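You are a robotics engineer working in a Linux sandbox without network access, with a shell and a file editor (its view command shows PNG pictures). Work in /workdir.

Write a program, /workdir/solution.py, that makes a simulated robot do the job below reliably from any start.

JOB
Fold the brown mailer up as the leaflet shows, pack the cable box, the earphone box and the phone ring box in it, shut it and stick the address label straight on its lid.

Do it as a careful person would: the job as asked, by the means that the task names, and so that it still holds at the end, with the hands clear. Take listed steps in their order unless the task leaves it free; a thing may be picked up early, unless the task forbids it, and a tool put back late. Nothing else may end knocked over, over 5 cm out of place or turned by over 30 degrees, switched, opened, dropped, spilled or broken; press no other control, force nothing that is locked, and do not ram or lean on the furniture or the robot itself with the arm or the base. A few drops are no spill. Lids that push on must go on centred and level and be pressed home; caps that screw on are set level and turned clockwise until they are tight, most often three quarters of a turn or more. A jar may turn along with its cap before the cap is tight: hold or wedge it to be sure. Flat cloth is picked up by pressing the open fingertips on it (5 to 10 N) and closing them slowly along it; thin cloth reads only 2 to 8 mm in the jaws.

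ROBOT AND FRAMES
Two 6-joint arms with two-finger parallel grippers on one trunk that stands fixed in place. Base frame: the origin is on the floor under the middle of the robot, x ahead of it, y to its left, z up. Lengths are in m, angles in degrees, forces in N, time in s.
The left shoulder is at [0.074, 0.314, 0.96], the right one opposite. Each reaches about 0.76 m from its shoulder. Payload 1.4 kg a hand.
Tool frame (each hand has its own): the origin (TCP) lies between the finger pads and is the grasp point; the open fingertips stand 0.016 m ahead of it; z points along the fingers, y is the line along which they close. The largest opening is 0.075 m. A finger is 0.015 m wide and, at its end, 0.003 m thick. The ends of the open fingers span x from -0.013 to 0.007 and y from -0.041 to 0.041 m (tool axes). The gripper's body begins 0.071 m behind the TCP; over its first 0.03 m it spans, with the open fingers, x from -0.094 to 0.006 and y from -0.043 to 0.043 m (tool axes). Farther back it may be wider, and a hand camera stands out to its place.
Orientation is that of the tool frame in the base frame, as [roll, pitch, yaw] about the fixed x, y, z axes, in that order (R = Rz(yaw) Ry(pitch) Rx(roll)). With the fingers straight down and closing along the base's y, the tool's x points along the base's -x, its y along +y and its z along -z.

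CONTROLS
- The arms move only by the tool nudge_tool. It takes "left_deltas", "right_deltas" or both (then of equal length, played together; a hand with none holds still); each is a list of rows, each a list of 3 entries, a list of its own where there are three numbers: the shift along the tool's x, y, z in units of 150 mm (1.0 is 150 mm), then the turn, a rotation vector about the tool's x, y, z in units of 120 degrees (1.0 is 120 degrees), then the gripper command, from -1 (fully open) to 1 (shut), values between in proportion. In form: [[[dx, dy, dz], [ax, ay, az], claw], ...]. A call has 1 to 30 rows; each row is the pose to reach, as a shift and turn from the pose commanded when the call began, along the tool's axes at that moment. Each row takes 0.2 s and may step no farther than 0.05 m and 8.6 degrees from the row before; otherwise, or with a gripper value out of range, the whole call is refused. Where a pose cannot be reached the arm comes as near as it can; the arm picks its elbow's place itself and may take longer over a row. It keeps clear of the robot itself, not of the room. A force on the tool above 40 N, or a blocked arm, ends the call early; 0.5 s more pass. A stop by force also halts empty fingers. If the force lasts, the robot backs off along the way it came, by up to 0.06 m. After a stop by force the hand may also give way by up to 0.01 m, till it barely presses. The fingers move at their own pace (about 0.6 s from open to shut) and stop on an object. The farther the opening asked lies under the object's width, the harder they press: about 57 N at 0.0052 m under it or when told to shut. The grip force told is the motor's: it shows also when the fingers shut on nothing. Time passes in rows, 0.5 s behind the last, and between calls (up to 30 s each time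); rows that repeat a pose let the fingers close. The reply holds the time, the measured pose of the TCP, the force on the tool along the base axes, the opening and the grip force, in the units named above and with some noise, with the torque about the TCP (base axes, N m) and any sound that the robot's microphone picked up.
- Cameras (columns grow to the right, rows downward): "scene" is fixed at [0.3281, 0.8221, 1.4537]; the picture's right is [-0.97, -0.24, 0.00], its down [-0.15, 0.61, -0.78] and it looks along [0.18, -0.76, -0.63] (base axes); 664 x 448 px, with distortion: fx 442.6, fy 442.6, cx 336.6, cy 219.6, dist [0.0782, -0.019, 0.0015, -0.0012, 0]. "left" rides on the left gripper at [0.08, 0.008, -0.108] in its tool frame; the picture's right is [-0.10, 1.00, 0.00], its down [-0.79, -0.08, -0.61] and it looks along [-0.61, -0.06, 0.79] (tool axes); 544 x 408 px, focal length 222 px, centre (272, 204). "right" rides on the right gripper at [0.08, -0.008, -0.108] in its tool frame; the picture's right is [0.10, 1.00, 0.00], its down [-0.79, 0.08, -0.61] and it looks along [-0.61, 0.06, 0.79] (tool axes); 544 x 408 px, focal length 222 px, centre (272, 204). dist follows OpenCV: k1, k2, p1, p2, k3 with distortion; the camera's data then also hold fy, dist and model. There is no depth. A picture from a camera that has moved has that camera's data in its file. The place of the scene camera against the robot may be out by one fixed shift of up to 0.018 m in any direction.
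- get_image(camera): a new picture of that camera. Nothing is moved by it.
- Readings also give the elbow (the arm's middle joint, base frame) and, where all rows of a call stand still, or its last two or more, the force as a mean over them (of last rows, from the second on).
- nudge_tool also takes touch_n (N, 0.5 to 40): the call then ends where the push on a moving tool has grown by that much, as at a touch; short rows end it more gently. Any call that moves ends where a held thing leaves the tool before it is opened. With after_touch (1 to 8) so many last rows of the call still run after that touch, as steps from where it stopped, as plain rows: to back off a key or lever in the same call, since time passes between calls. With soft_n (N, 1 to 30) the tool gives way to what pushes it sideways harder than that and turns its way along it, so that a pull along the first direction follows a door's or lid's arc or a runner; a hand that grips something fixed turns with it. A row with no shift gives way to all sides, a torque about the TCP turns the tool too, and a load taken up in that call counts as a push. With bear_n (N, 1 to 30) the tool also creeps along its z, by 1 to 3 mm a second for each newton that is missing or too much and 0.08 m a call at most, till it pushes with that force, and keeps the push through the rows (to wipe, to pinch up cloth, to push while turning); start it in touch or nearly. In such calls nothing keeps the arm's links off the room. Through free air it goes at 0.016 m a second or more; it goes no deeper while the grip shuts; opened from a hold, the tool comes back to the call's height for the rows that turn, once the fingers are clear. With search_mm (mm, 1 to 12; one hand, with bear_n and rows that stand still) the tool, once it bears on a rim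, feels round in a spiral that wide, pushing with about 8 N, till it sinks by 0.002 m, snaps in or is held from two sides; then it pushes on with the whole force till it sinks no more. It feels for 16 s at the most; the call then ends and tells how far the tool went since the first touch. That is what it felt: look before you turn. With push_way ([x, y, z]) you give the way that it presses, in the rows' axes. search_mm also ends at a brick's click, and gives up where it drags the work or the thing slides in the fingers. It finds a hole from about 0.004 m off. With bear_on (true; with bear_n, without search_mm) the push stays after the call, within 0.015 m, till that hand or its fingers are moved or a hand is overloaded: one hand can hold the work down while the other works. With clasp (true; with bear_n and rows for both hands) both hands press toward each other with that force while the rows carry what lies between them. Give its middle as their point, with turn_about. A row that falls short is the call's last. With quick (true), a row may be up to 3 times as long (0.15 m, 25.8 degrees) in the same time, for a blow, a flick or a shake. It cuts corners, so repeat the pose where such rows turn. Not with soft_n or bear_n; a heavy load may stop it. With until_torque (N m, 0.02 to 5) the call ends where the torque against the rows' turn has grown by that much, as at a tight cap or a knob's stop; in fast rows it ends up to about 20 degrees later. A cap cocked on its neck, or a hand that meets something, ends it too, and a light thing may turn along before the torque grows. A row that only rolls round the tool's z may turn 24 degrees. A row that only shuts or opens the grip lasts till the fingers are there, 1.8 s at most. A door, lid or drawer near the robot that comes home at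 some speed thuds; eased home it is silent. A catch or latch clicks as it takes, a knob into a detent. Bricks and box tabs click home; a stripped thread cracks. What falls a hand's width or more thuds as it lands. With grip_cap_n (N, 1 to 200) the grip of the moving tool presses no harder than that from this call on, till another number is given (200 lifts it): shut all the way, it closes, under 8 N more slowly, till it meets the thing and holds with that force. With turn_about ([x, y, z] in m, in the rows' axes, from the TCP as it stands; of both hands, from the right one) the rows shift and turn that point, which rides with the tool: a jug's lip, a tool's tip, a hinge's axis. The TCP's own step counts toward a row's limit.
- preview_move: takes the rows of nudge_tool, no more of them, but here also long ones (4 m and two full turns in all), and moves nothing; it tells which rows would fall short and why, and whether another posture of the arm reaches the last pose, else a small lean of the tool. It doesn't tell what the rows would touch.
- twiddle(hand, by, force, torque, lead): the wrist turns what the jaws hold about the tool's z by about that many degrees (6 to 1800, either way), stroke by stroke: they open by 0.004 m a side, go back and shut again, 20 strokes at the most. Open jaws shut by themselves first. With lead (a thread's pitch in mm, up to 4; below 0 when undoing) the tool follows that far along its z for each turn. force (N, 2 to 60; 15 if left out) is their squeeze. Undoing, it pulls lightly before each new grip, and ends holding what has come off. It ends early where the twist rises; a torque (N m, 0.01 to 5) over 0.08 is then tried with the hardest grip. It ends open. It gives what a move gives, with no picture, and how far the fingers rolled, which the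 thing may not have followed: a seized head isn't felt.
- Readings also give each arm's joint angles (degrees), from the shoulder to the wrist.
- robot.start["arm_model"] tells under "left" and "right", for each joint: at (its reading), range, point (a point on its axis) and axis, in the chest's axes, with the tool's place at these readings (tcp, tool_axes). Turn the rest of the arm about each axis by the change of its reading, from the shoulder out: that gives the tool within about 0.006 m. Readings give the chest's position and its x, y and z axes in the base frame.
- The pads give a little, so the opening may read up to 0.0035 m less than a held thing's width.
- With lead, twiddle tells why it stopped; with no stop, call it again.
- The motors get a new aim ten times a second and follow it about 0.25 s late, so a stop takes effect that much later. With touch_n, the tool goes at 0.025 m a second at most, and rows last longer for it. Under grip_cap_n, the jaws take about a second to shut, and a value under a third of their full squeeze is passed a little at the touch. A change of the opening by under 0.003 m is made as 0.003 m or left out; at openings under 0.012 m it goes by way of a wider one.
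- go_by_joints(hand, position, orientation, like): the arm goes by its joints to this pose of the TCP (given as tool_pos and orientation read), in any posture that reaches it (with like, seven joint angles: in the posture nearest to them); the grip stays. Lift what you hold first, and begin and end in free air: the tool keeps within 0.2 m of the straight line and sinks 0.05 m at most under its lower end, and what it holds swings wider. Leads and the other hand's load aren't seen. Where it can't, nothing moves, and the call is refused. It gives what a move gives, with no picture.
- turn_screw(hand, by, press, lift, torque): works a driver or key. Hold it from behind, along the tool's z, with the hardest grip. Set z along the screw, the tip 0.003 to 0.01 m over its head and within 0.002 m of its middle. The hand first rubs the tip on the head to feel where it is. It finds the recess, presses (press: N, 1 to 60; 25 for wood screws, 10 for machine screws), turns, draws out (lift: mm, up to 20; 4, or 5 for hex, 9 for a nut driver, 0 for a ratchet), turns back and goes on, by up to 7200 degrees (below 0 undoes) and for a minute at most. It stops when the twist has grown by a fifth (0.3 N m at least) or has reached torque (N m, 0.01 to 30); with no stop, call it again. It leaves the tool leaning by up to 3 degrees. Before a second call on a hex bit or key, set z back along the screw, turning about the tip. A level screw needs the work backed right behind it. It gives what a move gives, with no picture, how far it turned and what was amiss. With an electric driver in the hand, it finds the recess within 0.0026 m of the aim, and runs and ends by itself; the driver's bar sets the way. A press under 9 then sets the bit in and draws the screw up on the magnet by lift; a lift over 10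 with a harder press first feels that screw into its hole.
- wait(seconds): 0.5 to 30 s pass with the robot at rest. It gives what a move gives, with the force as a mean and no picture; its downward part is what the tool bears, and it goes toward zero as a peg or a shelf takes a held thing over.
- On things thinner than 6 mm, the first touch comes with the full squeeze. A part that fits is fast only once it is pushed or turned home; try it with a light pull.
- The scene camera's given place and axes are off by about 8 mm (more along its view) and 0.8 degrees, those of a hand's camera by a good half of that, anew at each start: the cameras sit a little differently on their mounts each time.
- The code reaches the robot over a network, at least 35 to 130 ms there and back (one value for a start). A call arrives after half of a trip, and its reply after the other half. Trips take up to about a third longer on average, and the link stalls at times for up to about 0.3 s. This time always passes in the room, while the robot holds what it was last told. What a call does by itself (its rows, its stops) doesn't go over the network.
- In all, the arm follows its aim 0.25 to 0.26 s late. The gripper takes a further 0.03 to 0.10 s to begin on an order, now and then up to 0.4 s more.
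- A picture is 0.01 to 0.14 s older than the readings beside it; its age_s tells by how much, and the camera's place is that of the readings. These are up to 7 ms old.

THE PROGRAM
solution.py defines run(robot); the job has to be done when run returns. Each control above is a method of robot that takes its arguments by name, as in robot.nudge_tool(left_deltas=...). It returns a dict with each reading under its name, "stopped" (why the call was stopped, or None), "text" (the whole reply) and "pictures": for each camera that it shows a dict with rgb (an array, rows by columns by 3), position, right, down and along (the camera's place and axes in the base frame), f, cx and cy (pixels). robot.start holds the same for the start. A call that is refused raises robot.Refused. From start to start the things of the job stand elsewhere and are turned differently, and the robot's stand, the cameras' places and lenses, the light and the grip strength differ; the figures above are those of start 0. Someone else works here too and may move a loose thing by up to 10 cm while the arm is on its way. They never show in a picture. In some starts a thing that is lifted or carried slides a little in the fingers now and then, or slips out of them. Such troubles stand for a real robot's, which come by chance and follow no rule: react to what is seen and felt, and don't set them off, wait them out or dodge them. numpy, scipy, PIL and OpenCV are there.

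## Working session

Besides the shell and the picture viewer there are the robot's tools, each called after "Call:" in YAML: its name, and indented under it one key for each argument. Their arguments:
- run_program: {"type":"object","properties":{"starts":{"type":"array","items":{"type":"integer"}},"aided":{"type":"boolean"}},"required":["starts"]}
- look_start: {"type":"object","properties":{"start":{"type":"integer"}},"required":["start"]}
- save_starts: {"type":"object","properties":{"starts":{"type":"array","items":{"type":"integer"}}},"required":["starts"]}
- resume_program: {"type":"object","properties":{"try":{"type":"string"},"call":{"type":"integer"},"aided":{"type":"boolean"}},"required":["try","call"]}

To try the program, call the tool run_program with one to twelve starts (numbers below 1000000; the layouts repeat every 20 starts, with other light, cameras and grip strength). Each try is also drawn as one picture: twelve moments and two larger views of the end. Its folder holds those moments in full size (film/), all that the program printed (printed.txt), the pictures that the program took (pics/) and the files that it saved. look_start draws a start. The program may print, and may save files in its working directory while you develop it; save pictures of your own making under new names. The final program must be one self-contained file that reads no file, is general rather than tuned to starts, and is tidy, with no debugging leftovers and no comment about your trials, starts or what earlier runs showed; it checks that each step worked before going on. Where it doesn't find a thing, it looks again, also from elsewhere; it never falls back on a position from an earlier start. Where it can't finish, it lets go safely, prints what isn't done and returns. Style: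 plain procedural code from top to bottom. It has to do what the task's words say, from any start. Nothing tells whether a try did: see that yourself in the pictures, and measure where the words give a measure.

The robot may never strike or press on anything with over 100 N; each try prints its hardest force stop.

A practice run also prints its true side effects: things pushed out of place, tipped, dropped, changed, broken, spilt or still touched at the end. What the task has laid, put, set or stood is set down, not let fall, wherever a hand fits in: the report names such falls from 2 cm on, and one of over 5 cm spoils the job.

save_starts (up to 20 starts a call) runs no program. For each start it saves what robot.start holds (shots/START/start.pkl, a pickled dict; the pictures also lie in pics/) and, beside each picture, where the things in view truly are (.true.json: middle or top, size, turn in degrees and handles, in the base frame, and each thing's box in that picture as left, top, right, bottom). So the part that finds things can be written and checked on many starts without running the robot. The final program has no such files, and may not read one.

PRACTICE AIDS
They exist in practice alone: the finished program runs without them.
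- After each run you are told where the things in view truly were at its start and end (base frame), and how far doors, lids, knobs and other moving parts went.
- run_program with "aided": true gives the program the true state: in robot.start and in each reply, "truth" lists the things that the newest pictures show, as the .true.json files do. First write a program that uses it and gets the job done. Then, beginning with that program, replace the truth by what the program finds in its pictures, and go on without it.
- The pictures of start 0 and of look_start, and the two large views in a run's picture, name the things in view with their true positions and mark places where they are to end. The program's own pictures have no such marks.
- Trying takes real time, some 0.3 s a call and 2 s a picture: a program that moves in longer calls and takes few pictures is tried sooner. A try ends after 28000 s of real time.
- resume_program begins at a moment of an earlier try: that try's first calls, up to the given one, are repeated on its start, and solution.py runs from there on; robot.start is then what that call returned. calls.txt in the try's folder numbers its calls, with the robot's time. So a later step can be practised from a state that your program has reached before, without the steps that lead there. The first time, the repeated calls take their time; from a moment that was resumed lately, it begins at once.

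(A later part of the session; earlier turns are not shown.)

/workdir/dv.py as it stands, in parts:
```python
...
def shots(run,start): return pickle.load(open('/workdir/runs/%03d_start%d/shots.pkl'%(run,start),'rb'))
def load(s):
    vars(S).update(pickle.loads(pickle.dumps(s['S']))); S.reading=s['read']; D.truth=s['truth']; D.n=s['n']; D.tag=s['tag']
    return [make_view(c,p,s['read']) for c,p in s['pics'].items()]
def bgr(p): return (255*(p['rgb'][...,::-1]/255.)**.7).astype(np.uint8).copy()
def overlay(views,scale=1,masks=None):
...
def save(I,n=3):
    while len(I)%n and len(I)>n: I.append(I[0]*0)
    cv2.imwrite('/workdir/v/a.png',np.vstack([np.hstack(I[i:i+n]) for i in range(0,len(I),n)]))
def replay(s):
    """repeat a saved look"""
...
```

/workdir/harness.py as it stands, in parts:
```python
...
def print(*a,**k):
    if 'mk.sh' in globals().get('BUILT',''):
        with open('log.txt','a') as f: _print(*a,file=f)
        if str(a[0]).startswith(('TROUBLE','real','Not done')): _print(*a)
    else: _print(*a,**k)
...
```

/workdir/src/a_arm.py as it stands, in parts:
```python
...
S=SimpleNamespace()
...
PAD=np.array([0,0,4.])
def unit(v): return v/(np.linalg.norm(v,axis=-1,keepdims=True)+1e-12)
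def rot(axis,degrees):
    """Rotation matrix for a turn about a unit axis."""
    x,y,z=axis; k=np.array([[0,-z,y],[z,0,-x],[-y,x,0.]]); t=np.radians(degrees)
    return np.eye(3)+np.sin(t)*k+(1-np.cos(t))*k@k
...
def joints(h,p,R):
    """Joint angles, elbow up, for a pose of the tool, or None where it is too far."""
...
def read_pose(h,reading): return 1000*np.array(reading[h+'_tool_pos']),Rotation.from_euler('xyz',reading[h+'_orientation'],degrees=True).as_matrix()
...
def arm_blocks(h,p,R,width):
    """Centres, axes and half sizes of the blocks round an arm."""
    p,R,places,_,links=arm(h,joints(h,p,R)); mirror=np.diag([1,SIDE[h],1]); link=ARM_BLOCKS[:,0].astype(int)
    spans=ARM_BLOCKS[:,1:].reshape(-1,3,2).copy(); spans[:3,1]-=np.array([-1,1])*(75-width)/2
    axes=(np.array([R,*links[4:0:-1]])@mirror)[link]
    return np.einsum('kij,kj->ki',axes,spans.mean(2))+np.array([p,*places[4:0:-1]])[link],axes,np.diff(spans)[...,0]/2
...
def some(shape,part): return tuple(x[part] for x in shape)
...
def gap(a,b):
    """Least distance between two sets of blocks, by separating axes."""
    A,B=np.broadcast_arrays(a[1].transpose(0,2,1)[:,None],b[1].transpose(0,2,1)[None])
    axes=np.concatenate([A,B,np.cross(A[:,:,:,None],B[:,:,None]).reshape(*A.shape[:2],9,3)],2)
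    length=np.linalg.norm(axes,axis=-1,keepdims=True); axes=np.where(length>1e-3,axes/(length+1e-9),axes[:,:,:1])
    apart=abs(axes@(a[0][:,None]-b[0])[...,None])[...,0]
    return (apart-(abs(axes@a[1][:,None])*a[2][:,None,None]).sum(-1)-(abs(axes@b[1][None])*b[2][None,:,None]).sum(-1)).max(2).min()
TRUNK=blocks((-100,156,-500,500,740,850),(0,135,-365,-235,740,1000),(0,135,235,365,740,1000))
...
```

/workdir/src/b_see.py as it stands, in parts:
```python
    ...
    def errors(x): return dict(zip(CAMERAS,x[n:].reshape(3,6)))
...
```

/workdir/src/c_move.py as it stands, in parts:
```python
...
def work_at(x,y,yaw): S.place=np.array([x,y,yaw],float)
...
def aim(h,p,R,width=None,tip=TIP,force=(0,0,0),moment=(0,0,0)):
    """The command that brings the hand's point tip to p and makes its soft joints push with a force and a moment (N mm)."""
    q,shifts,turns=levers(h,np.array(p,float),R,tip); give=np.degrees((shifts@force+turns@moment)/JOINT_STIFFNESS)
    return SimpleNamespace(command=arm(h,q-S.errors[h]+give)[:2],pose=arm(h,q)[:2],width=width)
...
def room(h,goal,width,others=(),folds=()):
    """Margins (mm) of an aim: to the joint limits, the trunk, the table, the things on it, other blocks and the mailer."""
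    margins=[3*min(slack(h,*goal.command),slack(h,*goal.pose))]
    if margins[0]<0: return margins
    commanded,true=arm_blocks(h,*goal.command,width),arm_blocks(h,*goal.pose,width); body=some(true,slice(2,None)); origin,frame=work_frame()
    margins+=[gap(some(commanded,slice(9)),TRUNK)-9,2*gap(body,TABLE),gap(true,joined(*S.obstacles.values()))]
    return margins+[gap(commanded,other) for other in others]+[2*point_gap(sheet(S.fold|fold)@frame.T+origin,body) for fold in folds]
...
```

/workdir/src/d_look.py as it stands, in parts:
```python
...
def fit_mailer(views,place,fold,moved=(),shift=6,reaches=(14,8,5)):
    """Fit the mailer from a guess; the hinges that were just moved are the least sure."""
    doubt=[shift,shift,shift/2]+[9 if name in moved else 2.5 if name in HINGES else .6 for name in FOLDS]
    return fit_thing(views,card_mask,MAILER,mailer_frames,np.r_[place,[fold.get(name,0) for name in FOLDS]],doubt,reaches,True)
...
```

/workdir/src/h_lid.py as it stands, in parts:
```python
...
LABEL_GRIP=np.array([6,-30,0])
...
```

View /workdir/v/a.png

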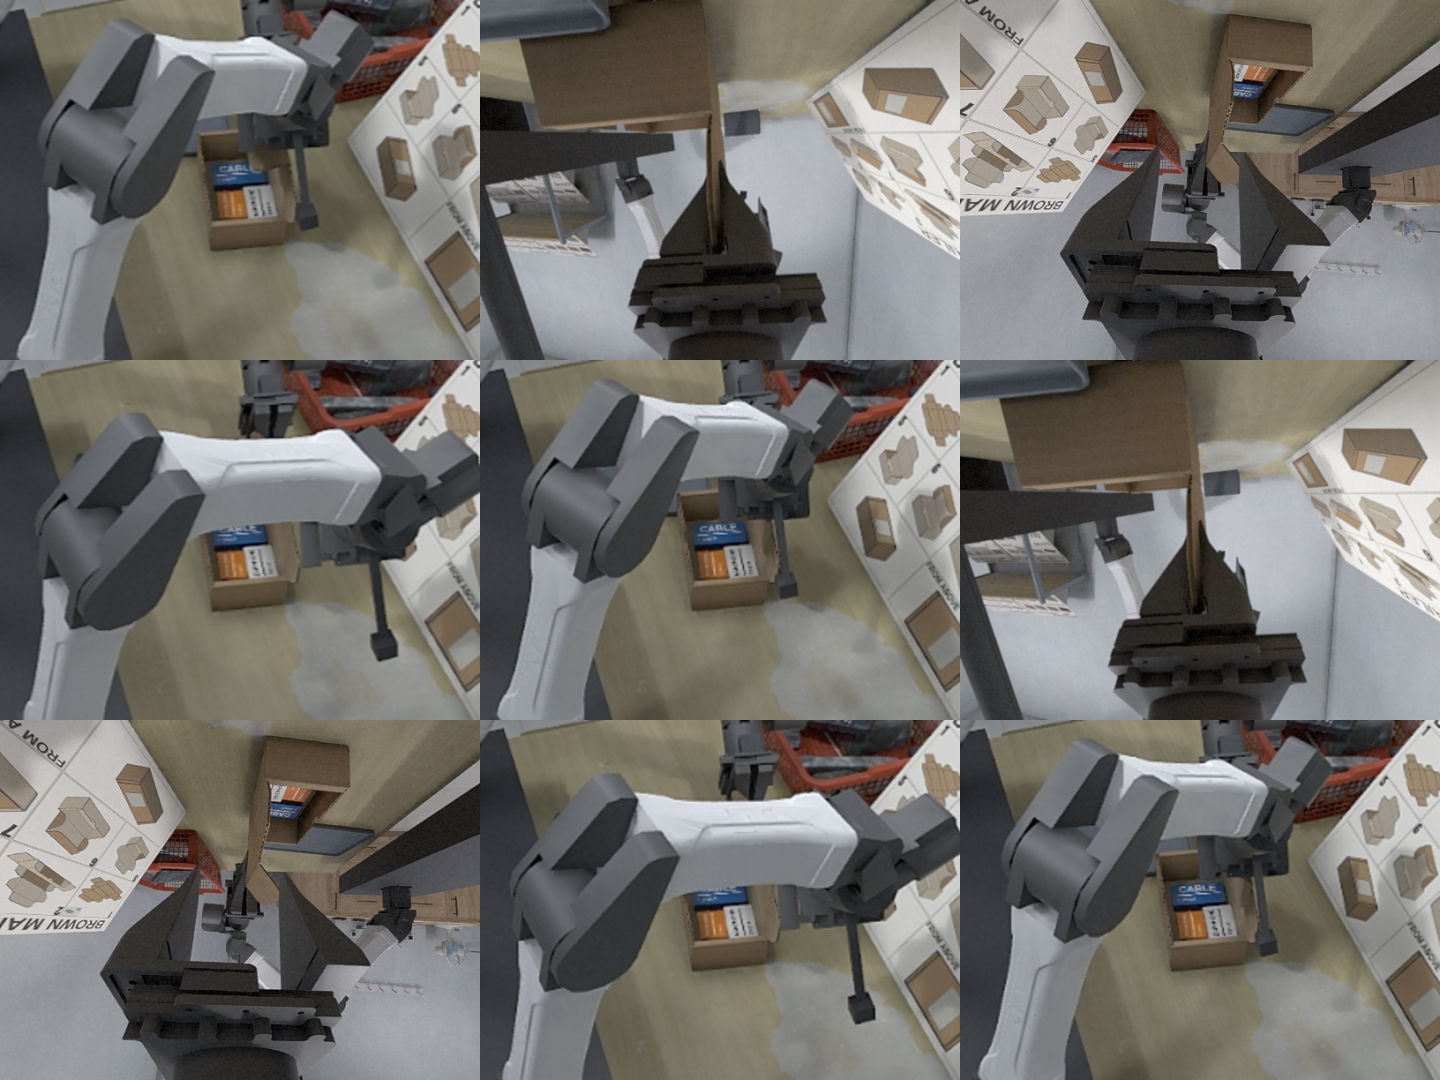

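```bash
cd /workdir; cat > k2.py <<'E'
from dv import *
I=[]
for a in sys.argv[1:]:
    r,k,i=map(int,a.split(':')); s=shots(r,k)[i]; print(s['args']); v=replay(s)
    views=load(s); replay(s); res=fit_mailer(views,S.place,S.fold,(),1,(5,)); I+=overlay(views,.9)
save(I)
E
python3 k2.py 93:30:84 93:30:86
```

```text
{'expected': {'flap': 61.199999999999996}, 'others': ({'flap': 30.599999999999998},)}
  -1 fold_flap 148/8 [380  28 -92] e [ 5 -1  0] front=90(+2) back=90(+1) flap=61(-22) lo=90(-0) lt=81(+2) li=98(-3) ro=89(+0) rt=87(-1) ri=92(+5) 
{'expected': {'flap': 61.199999999999996}, 'others': ({'flap': 30.599999999999998},)}
  -1 fold_flap 137/8 [381  28 -93] e [ 4 -1  0] flap=65(-40) 
```

View /workdir/v/a.png

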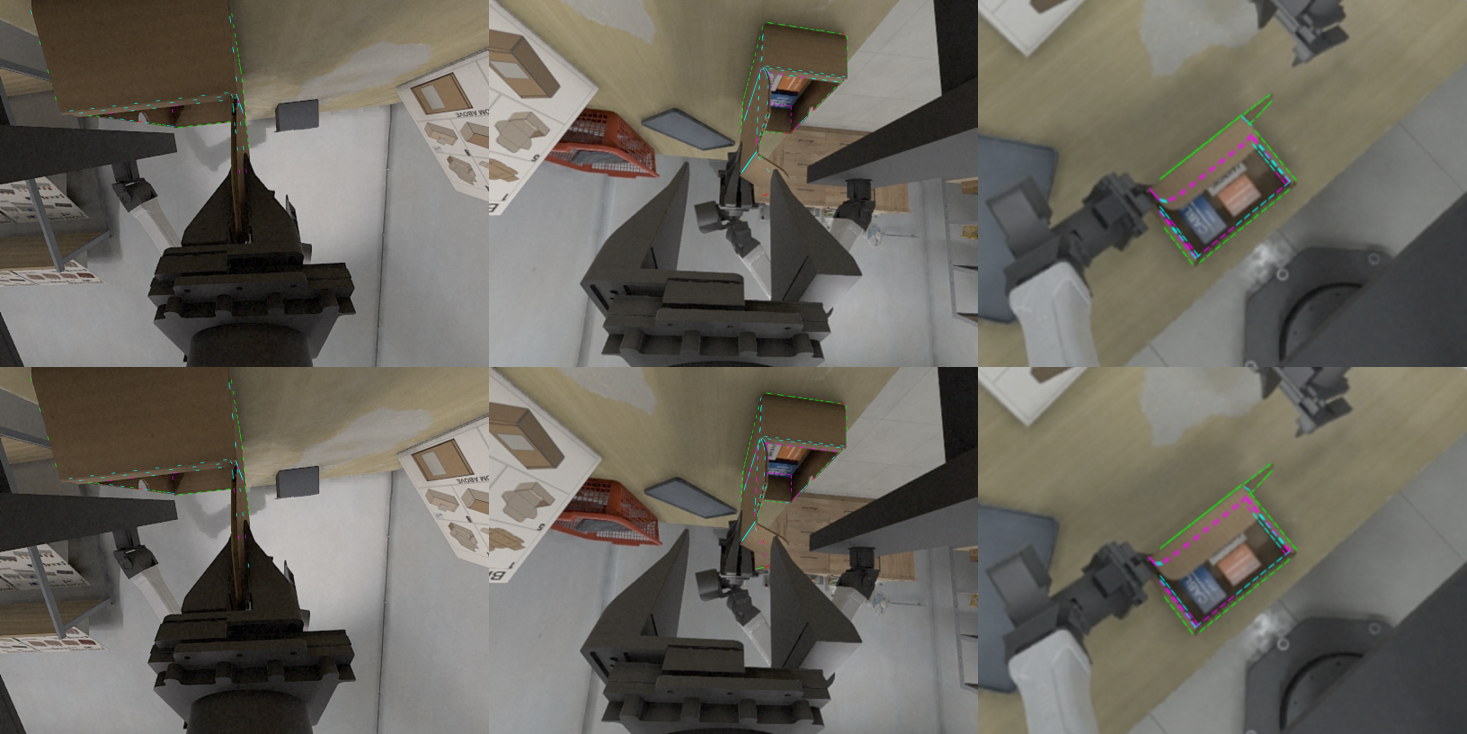

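```bash
cd /workdir; python3 - <<'E'
from dv import *
for r,k in [(93,k) for k in(20,21,22,23,25,26,30,32,35,38)]+[(92,k) for k in(1,2,4,6,9,10,12,14,15,18)]:
    last=None
    for i,s in enumerate(shots(r,k)):
        t=s['truth'].get('picking tray')
        if t:
            p=np.r_[np.array(t['centre'][:2])*1000,t['yaw']]
            if last is not None and abs(p-last).max()>2.5: print(r,k,i,s['tag'],last,p,s['S']['place'])
            last=p
E
sed -n '/== 11 /,/== 23/p' runs/093_start22/log.txt | grep -v "left the tool\|pinch\|heard" | cut -c1-130
```

```text
93 22 16 look<lift_flap [408. 349. 139.] [384. 366. 128.] [317.2  -5.  -92.9]
93 25 21 look<fold_back [429. 361. -46.] [443. 367. -40.] [ 283.9   27.7 -114.3]
92 2 15 look<lift_flap [408. 349. 139.] [392. 362. 131.] [326.7  -4.9 -92.6]
92 2 61 look [392. 362. 131.] [392. 366. 130.] [391.3 114.9 -92.7]
92 4 50 look<shift_box<ready_box [321. 303. 157.] [320. 312. 157.] [385.  -76.1 -99.3]
92 6 56 look [343. 391.   4.] [343. 396.   4.] [385.9 166.  -91.7]
92 9 81 look<pack [ 392.  272. -178.] [ 389.  270. -177.] [ 386.3  -74.6 -108.8]
== 11 fold_ears right call 363 t 405
  43 carry 94/0 [384 113 -90] e [ 1 -3  0] 
   peek 45 fold_ear [392 115 -89] z752 tilt 0 rbe=172
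  46 fold_ear 107/4 [392 115 -89] e [ 1 -3  0] rbe=103(+1) 
   peek 48 fold_ear [391 115 -90] z752 tilt 0 rfe=170
  49 fold_ear 118/0 [391 115 -90] e [ 1 -4  0] rfe=102(+2) 
== 12 crease_side right call 422 t 473
   peek 50 crease_side [377  93 -89] z807 tilt 39 ro=39
  51 crease_side 135/3 [390 114 -90] e [ 1 -2 -1] ro=19(-0) 
== 13 roll_side right call 438 t 496
  53 roll_side 78/0 [389 114 -91] e [ 2 -3  0] rbe=90(+0) rfe=90(+0) ro=90(+1) rt=80(+5) ri=99(-6) 
  54 roll_side 86/0 [388 112 -91] e [ 1 -2 -1] rt=88(-6) ri=91(+3) 
== 14 ready_box call 498 t 550
  55 carry 79/0 [383 -72 -89] e [ 0 -5 -1] 
== 15 pack cable box call 515 t 564
  57 cable box 56/0 [324 315 130   6] e [ 1 -3 -1] tilt 0 
  58 cable box 34/0 [325 317 130   6] e [ 2 -1 -1] tilt 0 
  60 held  15/0 [-0.2  2.2  0.7]
  62 cable box 18/38 [388 -38  -1   3] e [ 3 -5 -1] tilt 0 BAD
== 16 pack earphone box call 553 t 588
  63 earphone box 50/0 [387 362 123   5] e [ 3 -4  0] tilt 0 
  64 earphone box 39/0 [387 364 123   5] e [ 3 -2  0] tilt 0 
  66 held  13/0 [ 0.8  0.3 -0.6]
  68 earphone box 38/9 [ 410 -104  -91    4] e [ 1 -8 -1] tilt 0 
== 17 pack phone ring box call 591 t 614
  69 phone ring box 45/0 [449 410 134   4] e [ 3 -4  0] tilt 0 
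  70 phone ring box 28/1 [448 412 133   4] e [ 2 -2 -1] tilt 0 
  72 held  12/2 [ 1.6 -1.6 -2.3]
  74 phone ring box 32/10 [ 369 -104  -91    4] e [-1 -8 -1] tilt 0 BAD
== 18 ready_lid call 631 t 641
  76 carry 73/0 [400  31 -91] e [ 1 -4  0] 
== 19 fold_flap call 657 t 658
  78 hold_lid 167/31 [400  31 -91] e [ 0 -4  0] 
   peek 80 fold_flap [402  33 -91] z752 tilt 0 flap=30
  81 fold_flap 141/10 [402  33 -91] e [ 1 -4  0] flap=14(+3) 
   peek 82 fold_flap [401  32 -92] z752 tilt 0 flap=109
  83 fold_flap 136/6 [402  32 -92] e [ 1 -4  0] flap=63(-4) 
== 20 fold_wing right call 712 t 707
  85 fold_wing 104/19 [400  31 -92] e [ 1 -3 -1] back=90(+3) lid=1(-8) lw=1(-5) rw=172(+3) 
== 21 fold_wing left call 739 t 721
  86 fold_wing 105/20 [400  31 -93] e [ 1 -3  0] 
  87 fold_wing 113/20 [396  33 -92] e [ 1 -3 -1] lw=172(+3) 
== 22 shut_lid call 766 t 737
  88 tuck_lid 52/0 [410  33 -99] e [ 1 -3 -1] lid=72(+1) flap=103(-3) rw=103(+0) 
  89 shut_lid 149/1 [ 389   66 -107] e [ 1 -3  0] lid=65(+1) lw=103(+1) 
   peek 90 shut_lid [ 380   80 -113] z751 tilt 0 lid=92 flap=88
  91 shut_lid 157/1 [ 380   80 -113] e [ 1 -4  0] lid=92(-1) flap=88(+3) 
== 23 stick_label call 827 t 795
```

```bash
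cd /workdir; for k in 20 21 23 26 30 38; do sed -n '/== 22 /,/== 24/p' runs/093_start$k/log.txt | grep -E "tuck_lid|shut_lid |held|tilt [0-9]+$|label off|lay_label" | grep -v "peek\|==" | sed -E 's/ +/ /g; s/e \[[^]]*\]//' | cut -c1-75 | tr '\n' ';'; echo; done; grep -E "tuck_lid|shut_lid|let_go" runs/093_start22/trace.txt | tail -24 | cut -c1-110
```

```text
 90 tuck_lid 96/1 [417 44 -98]  lid=67(-0) flap=104(-3) rw=103(+1) ; 91 shut_lid 100/1 [414 46 -98]  lt=85(-2) li=94(+1) lw=103(-0) ; 93 shut_lid 123/0 [414 47 -98]  lid=92(+0) flap=88(+2) ; 97 held 4/0 [-1.4 -0.1 0.7]; tilt 24; label off [-0. -0. 1. 0.] 79 0;
 87 tuck_lid 104/1 [405 33 -95]  lid=67(+0) flap=105(-1) rw=103(+1) ; 88 shut_lid 85/0 [399 43 -95]  lw=103(-0) ; 90 shut_lid 100/0 [394 47 -98]  lid=92(-0) flap=88(+2) ; 94 held 0/0 [0. 0. 0.]; tilt 26; label off [-2. -3. -2. -0.] 73 0;
 85 tuck_lid 68/2 [407 31 -95]  lid=66(-0) flap=105(+2) rw=103(+0) ; 86 shut_lid 117/0 [405 33 -95]  flap=105(-6) lw=103(+0) ; 88 shut_lid 144/1 [404 34 -95]  lid=92(+2) flap=88(+2) ; 92 held 11/0 [ 1. -0.8 1. ]; tilt 24; label off [ 1. -4. -3. 1.] 82 1;
 84 tuck_lid 68/1 [414 46 -95]  lid=66(-0) flap=105(-1) rw=103(+1) ; 85 shut_lid 102/0 [410 51 -95]  lw=103(-0) ; 87 shut_lid 134/0 [410 54 -96]  lid=92(-0) flap=88(+2) ; 91 held 4/2 [-1.2 1. -1.9]; tilt 22; label off [ 5. -2. 1. 0.] 97 3;
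 99 tuck_lid 89/2 [405 30 -97]  lid=67(-1) flap=105(-2) rw=103(+0) ; 100 shut_lid 100/0 [402 33 -96]  flap=104(-7) lt=86(-2) li=94(+1) lw=103(-; 102 shut_lid 110/1 [401 34 -97]  lid=92(-3) flap=88(-1) ; 106 held 43/0 [ 2.4 -1.6 -0.3]; tilt 26; label off [ 0. 0. -1. 0.] 124 0;
 87 tuck_lid 84/0 [399 48 -93]  lid=67(+1) flap=105(-2) rw=103(-0) ; 88 shut_lid 122/1 [398 49 -93]  lw=103(-2) ; 90 shut_lid 134/0 [398 50 -94]  lid=92(+2) flap=88(+3) ;
772 tuck_lid:937 l [-56   7  81] F[ 0 -1  4] w5.1 r [ 35 -85 126] F[2 0 0] w0.0
774 tuck_lid:937 l [-56   7  81] F[0 0 3] w5.1 r [  2 -74 121] F[ 1 -1  1] w0.0
776 tuck_lid:939 l [-55   7  81] F[0 0 4] w5.1 r [  5 -65  96] F[ 0 -1  1] w0.0
778 tuck_lid:939 l [-53   6  81] F[1 2 4] w5.1 r [  8 -56  87] F[-1 -2  3] w0.0
780 tuck_lid:939 l [-53   5  81] F[0 1 3] w5.1 r [ 10 -46  83] F[ 0 -3  1] w0.0
782 tuck_lid:939 l [-53   5  80] F[0 2 5] w5.1 r [ 10 -40  81] F[ 3 -5  2] w0.0
784 tuck_lid:939 l [-55   7  80] F[-1  4  4] w5.0 r [  7 -36  79] F[ 3 -8  3] w0.0
786 tuck_lid:939 l [-56   7  77] F[0 4 4] w5.0 r [  6 -36  74] F[ 1 -3  0] w0.0
788 tuck_lid:939 l [-55   4  74] F[0 6 5] w5.0 r [  7 -36  71] F[ 2 -5 -3] w0.0
790 tuck_lid:939 l [-56   5  72] F[-1  4  6] w5.0 r [  7 -37  67] F[ 0 -5 -2] w0.0
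792 tuck_lid:939 l [-57   2  69] F[0 6 5] w5.0 r [  7 -38  65] F[ 0 -4  0] w0.0
794 tuck_lid:940 l [-58   6  69] F[1 0 2] w5.0 r [  1 -67  71] F[ 0 -1  1] w0.0
796 tuck_lid:940 l [-58   6  69] F[1 0 3] w5.0 r [ 20 -62 122] F[0 0 0] w0.0
801 shut_lid:946 l [-57   7  72] F[1 0 2] w5.0 r [ 12 -27  87] F[0 1 4] w0.0
803 shut_lid:948 l [-114   -8   93] F[ 1 -1 -1] w30.0 r [ 14 -29  85] F[0 1 1] w0.0
805 shut_lid:948 l [-169   -6  119] F[ 1 -2 -1] w30.0 r [ 14 -29  85] F[0 1 3] w0.0
810 shut_lid:952 l [-142    3  118] F[ 1 -1  0] w30.0 r [ 22 -34  72] F[ 2 -1  1] w0.0
812 shut_lid:952 l [-142    3  118] F[0 0 0] w30.0 r [ 22 -34  64] F[1 0 2] w0.0
814 shut_lid:952 l [-142    3  118] F[0 0 1] w30.0 r [ 19 -33  63] F[1 0 4] w0.0
816 shut_lid:952 l [-142    3  118] F[1 0 0] w30.0 r [ 19 -33  62] F[ 4 -1 12] w0.0
818 shut_lid:952 l [-142    3  118] F[-1 -1  0] w30.0 r [ 20 -34  61] F[ 5 -2 17] w0.0
819 shut_lid:953 l [-142    3  118] F[0 0 0] w30.0 r [ 20 -34  60] F[ 4 -2 16] w0.0
821 shut_lid:953 l [-142    3  118] F[0 0 0] w30.0 r [ 48 -35 141] F[-1 -1  0] w0.0
822 shut_lid:953 l [-142    3  118] F[0 0 0] w30.0 r [ 48 -35 141] F[0 0 0] w0.0
```

```bash
cd /workdir; grep -E "take_label|lay_label|stick_label|back_away|park" runs/093_start22/trace.txt | tail -26 | head -16 | sed -E 's/ l \[.* r / r /' | cut -c1-80 | tr '\n' '|'; echo; grep -E "take_label" runs/093_start38/trace.txt | head -3 | cut -c1-120; cat > k3.py <<'E'
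from dv import *
s=shots(93,38)[93]; load(s); h='right'
p,R=read_pose(h,s['read']); print(p,joints(h,p,R),S.errors[h])
B=arm_blocks(h,p,R,50)
for i in range(11): print(i,[round(gap(some(B,[i]),some(TRUNK,[j]))) for j in range(3)],B[0][i])
print(gap(some(B,slice(8)),some(B,[10])))
s=shots(93,38)[92]; v=load(s); I=[bgr(x.picture) for x in v]; I[1]=cv2.resize(I[1],(544,408))
s=shots(93,38)[93]; v=load(s); I.append(cv2.resize(bgr(v[0].picture),(544,408))); save(I)
E
python3 k3.py
```

```text
46 park:467 r [359  90 234] F[0 0 0] w75.0|100 park:467 r [330 -32 234] F[ 0  0 -1] w0.0|178 park:467 r [113 157 143] F[0 0 1] w0.0|297 park:467 r [ 46 -61  42] F[2 0 4] w2.5|378 park:467 r [299 -95 233] F[ 0 -1 -1] w40.4|424 park:467 r [ 439 -121  232] F[ 0  0 -1] w0.0|500 park:467 r [ 440 -105  233] F[-1  0  1] w0.0|511 park:467 r [ 250 -113  235] F[ 0 -1  0] w0.0|633 park:467 r [ 250 -113  235] F[0 0 0] w0.0|653 park:467 r [ 357 -125  235] F[0 0 1] w0.0|833 take_label:967 r [ 32 -61 138] F[-1 -2  0] w49.8|837 take_label:973 r [ 23 -48  83] F[1 0 0] w49.8|839 take_label:973 r [ 21 -46  74] F[0 0 1] w49.8|841 take_label:973 r [ 21 -47  72] F[0 0 0] w49.8|843 take_label:974 r [ -1 -21  74] F[ 0  0 -1] w49.8|845 take_label:974 r [  0 -21  77] F[1 1 0] w1.6|
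815 take_label:967 l [-584   49  120] F[0 0 0] w29.6 r [ 32 -59 137] F[1 0 1] w50.4
819 take_label:973 l [-584   46  120] F[ 0  0 -1] w29.6 r [ 23 -52  83] F[-1  0  0] w50.4
839 take_label:967 l [-703 -113  234] F[-1  0  0] w43.7 r [ 33 -62 137] F[-1  0  1] w50.4
[ 289.9 -403.6  832.7] [-56.6  26.2 131.2  33.5  31.  -19.2] [-4.2  0.7 -0.3  3.7 -1.5  1.5]
0 [113, 137, 612] [ 294.3 -404.5  831.5]
1 [90, 131, 622] [ 287.7 -432.6  847.4]
2 [65, 125, 639] [ 278.8 -467.2  867.3]
3 [47, 119, 653] [ 262.6 -483.3  880.9]
4 [50, 140, 692] [ 223.9 -515.6  910.5]
5 [-6, 28, 610] [ 156.8 -411.1  875.5]
6 [19, 59, 643] [ 188.4 -443.8  883.2]
7 [59, 142, 713] [ 215.4 -522.7  917. ]
8 [51, 147, 722] [ 230.4 -558.7  949.7]
9 [98, 139, 678] [ 196.  -504.7 1090.9]
10 [92, -58, 499] [ 107.4 -371.9 1094.6]
80.27676684810751
```

View /workdir/v/a.png

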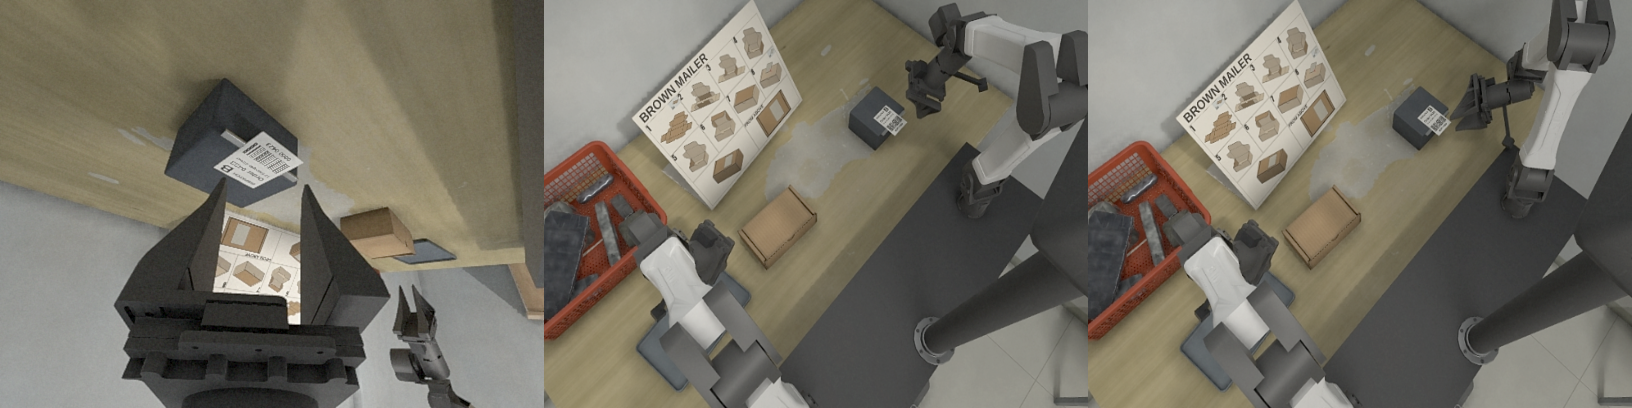

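```bash
cd /workdir; cat > k4.py <<'E'
from dv import *
O=pickle.load(open('obst.pkl','rb')); load(shots(93,38)[92]); h='right'; E=S.errors[h].copy()
def grip(heading,tilt):
    z=rot(Z,heading)@rot(Y,tilt)@X; x=unit(np.cross(Z,z)); return np.array([x,np.cross(z,x),z]).T
def m(p,R,w):
    try: r=room(h,aim(h,p,R,w,PAD),w)[:2]
    except Trouble: return '  -  '
    return '%3d/%-3d'%(min(r[0],99),min(r[-1],99))
print(sorted(tuple(O[k]['address label'][:2].round().astype(int)) for k in range(20)))
for name,place,z,err in(('38',(344,-383,-93),77,E),('near',(350,-265,-90),77,0*E),('far',(515,-430,-90),77,0*E),('box',(405,40,-97),69,0*E),('box2',(380,80,-113),69,0*E),('box3',(400,50,-85),69,0*E)):
    work_at(*place); S.errors[h]=err; print(name)
    for heading in(70,85,100,115,130):
        back=-rot(Z,heading)@X; p=LABEL_GRIP+z*Z+(34*back if z==77 else [15,2,0])
        print('  ',heading,*[m(p,grip(heading,t),50 if z==77 else 14) for t in(14,18,22,26,30,34,38)])
E
python3 k4.py
```

```text
[(np.int64(361), np.int64(-465)), (np.int64(361), np.int64(-415)), (np.int64(361), np.int64(-415)), (np.int64(361), np.int64(-365)), (np.int64(361), np.int64(-365)), (np.int64(361), np.int64(-315)), (np.int64(406), np.int64(-354)), (np.int64(408), np.int64(-407)), (np.int64(411), np.int64(-415)), (np.int64(411), np.int64(-415)), (np.int64(411), np.int64(-315)), (np.int64(411), np.int64(-265)), (np.int64(454), np.int64(-407)), (np.int64(454), np.int64(-355)), (np.int64(461), np.int64(-365)), (np.int64(461), np.int64(-365)), (np.int64(461), np.int64(-265)), (np.int64(511), np.int64(-415)), (np.int64(511), np.int64(-315)), (np.int64(512), np.int64(-431))]
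38
   70 -554/-554 -542/-542 -531/-531 -519/-519 -504/-504 -49/-49 -37/-37
   85 -192/-192 -151/-151 -94/-94 -26/-26 -23/-23 -17/-17  -9/-9 
   100  11/-37  12/-31  14/-23  17/-14  20/-9   24/-5   29/-1 
   115  36/-46  48/-38  60/-30  72/-22  73/-15  74/-14  75/-12
   130  46/-44  55/-40  64/-32  75/-24  86/-16  97/-9   99/-2 
near
   70 -540/-540 -529/-529 -518/-518 -510/-510 -48/-48 -39/-39 -30/-30
   85 -558/-558 -547/-547 -535/-535 -523/-523 -509/-509 -56/-56 -45/-45
   100 -549/-549 -537/-537 -526/-526 -202/-202 -74/-74 -38/-38 -28/-28
   115 -68/-68 -13/-13 -10/-10  -8/-8   -4/-4    0/-39   6/-29
   130  39/-35  41/-28  42/-24  43/-22  45/-20  47/-17  50/-14
far
   70 -33/-33  -5/-5   24/49   54/55   67/62   73/71   81/80 
   85  -3/-3   24/41   53/61   82/79   87/87   93/95   99/99 
   100  47/41   77/63   99/83   99/99   99/99   99/99   99/99 
   115  67/86   75/99   84/99   94/99   99/99   99/99   99/99 
   130  38/99   50/99   62/99   74/99   86/99   98/99   99/99 
box
   70 -130/-130 -146/-146 -157/-157 -166/-166 -173/-173 -180/-180 -185/-185
   85 -57/-57 -74/-74 -86/-86 -93/-93 -99/-99 -102/-102 -104/-104
   100  21/0     7/12   -4/-4  -14/-14 -22/-22 -28/-28 -33/-33
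   115   1/0    29/17   40/31   34/34   29/46   24/50   20/58 
   130 -13/-13  12/23   39/34   66/36   67/38   66/43   64/54 
box2
   70   -   -87/-87 -56/-56 -45/-45 -59/-59 -71/-71 -82/-82
   85 -63/-63 -87/-87 -105/-105 -119/-119 -130/-130 -140/-140 -149/-149
   100 -132/-132 -139/-139 -142/-142 -143/-143 -144/-144 -143/-143 -142/-142
   115  -5/-5  -22/-22 -36/-36 -47/-47 -55/-55 -61/-61 -65/-65
   130  31/-9   30/-1   21/6    13/16    6/19    0/30   -4/-4 
box3
   70 -89/-89 -103/-103 -111/-111 -117/-117 -120/-120 -121/-121 -122/-122
   85   9/0    -5/-5  -18/-18 -28/-28 -36/-36 -43/-43 -48/-48
   100  10/0    39/16   32/26   25/31   19/46   13/52    9/60 
   115 -10/-10  15/21   42/34   62/36   59/38   57/43   55/54 
   130  -7/-7   17/31   44/36   70/38   93/40   94/45   95/55 
```

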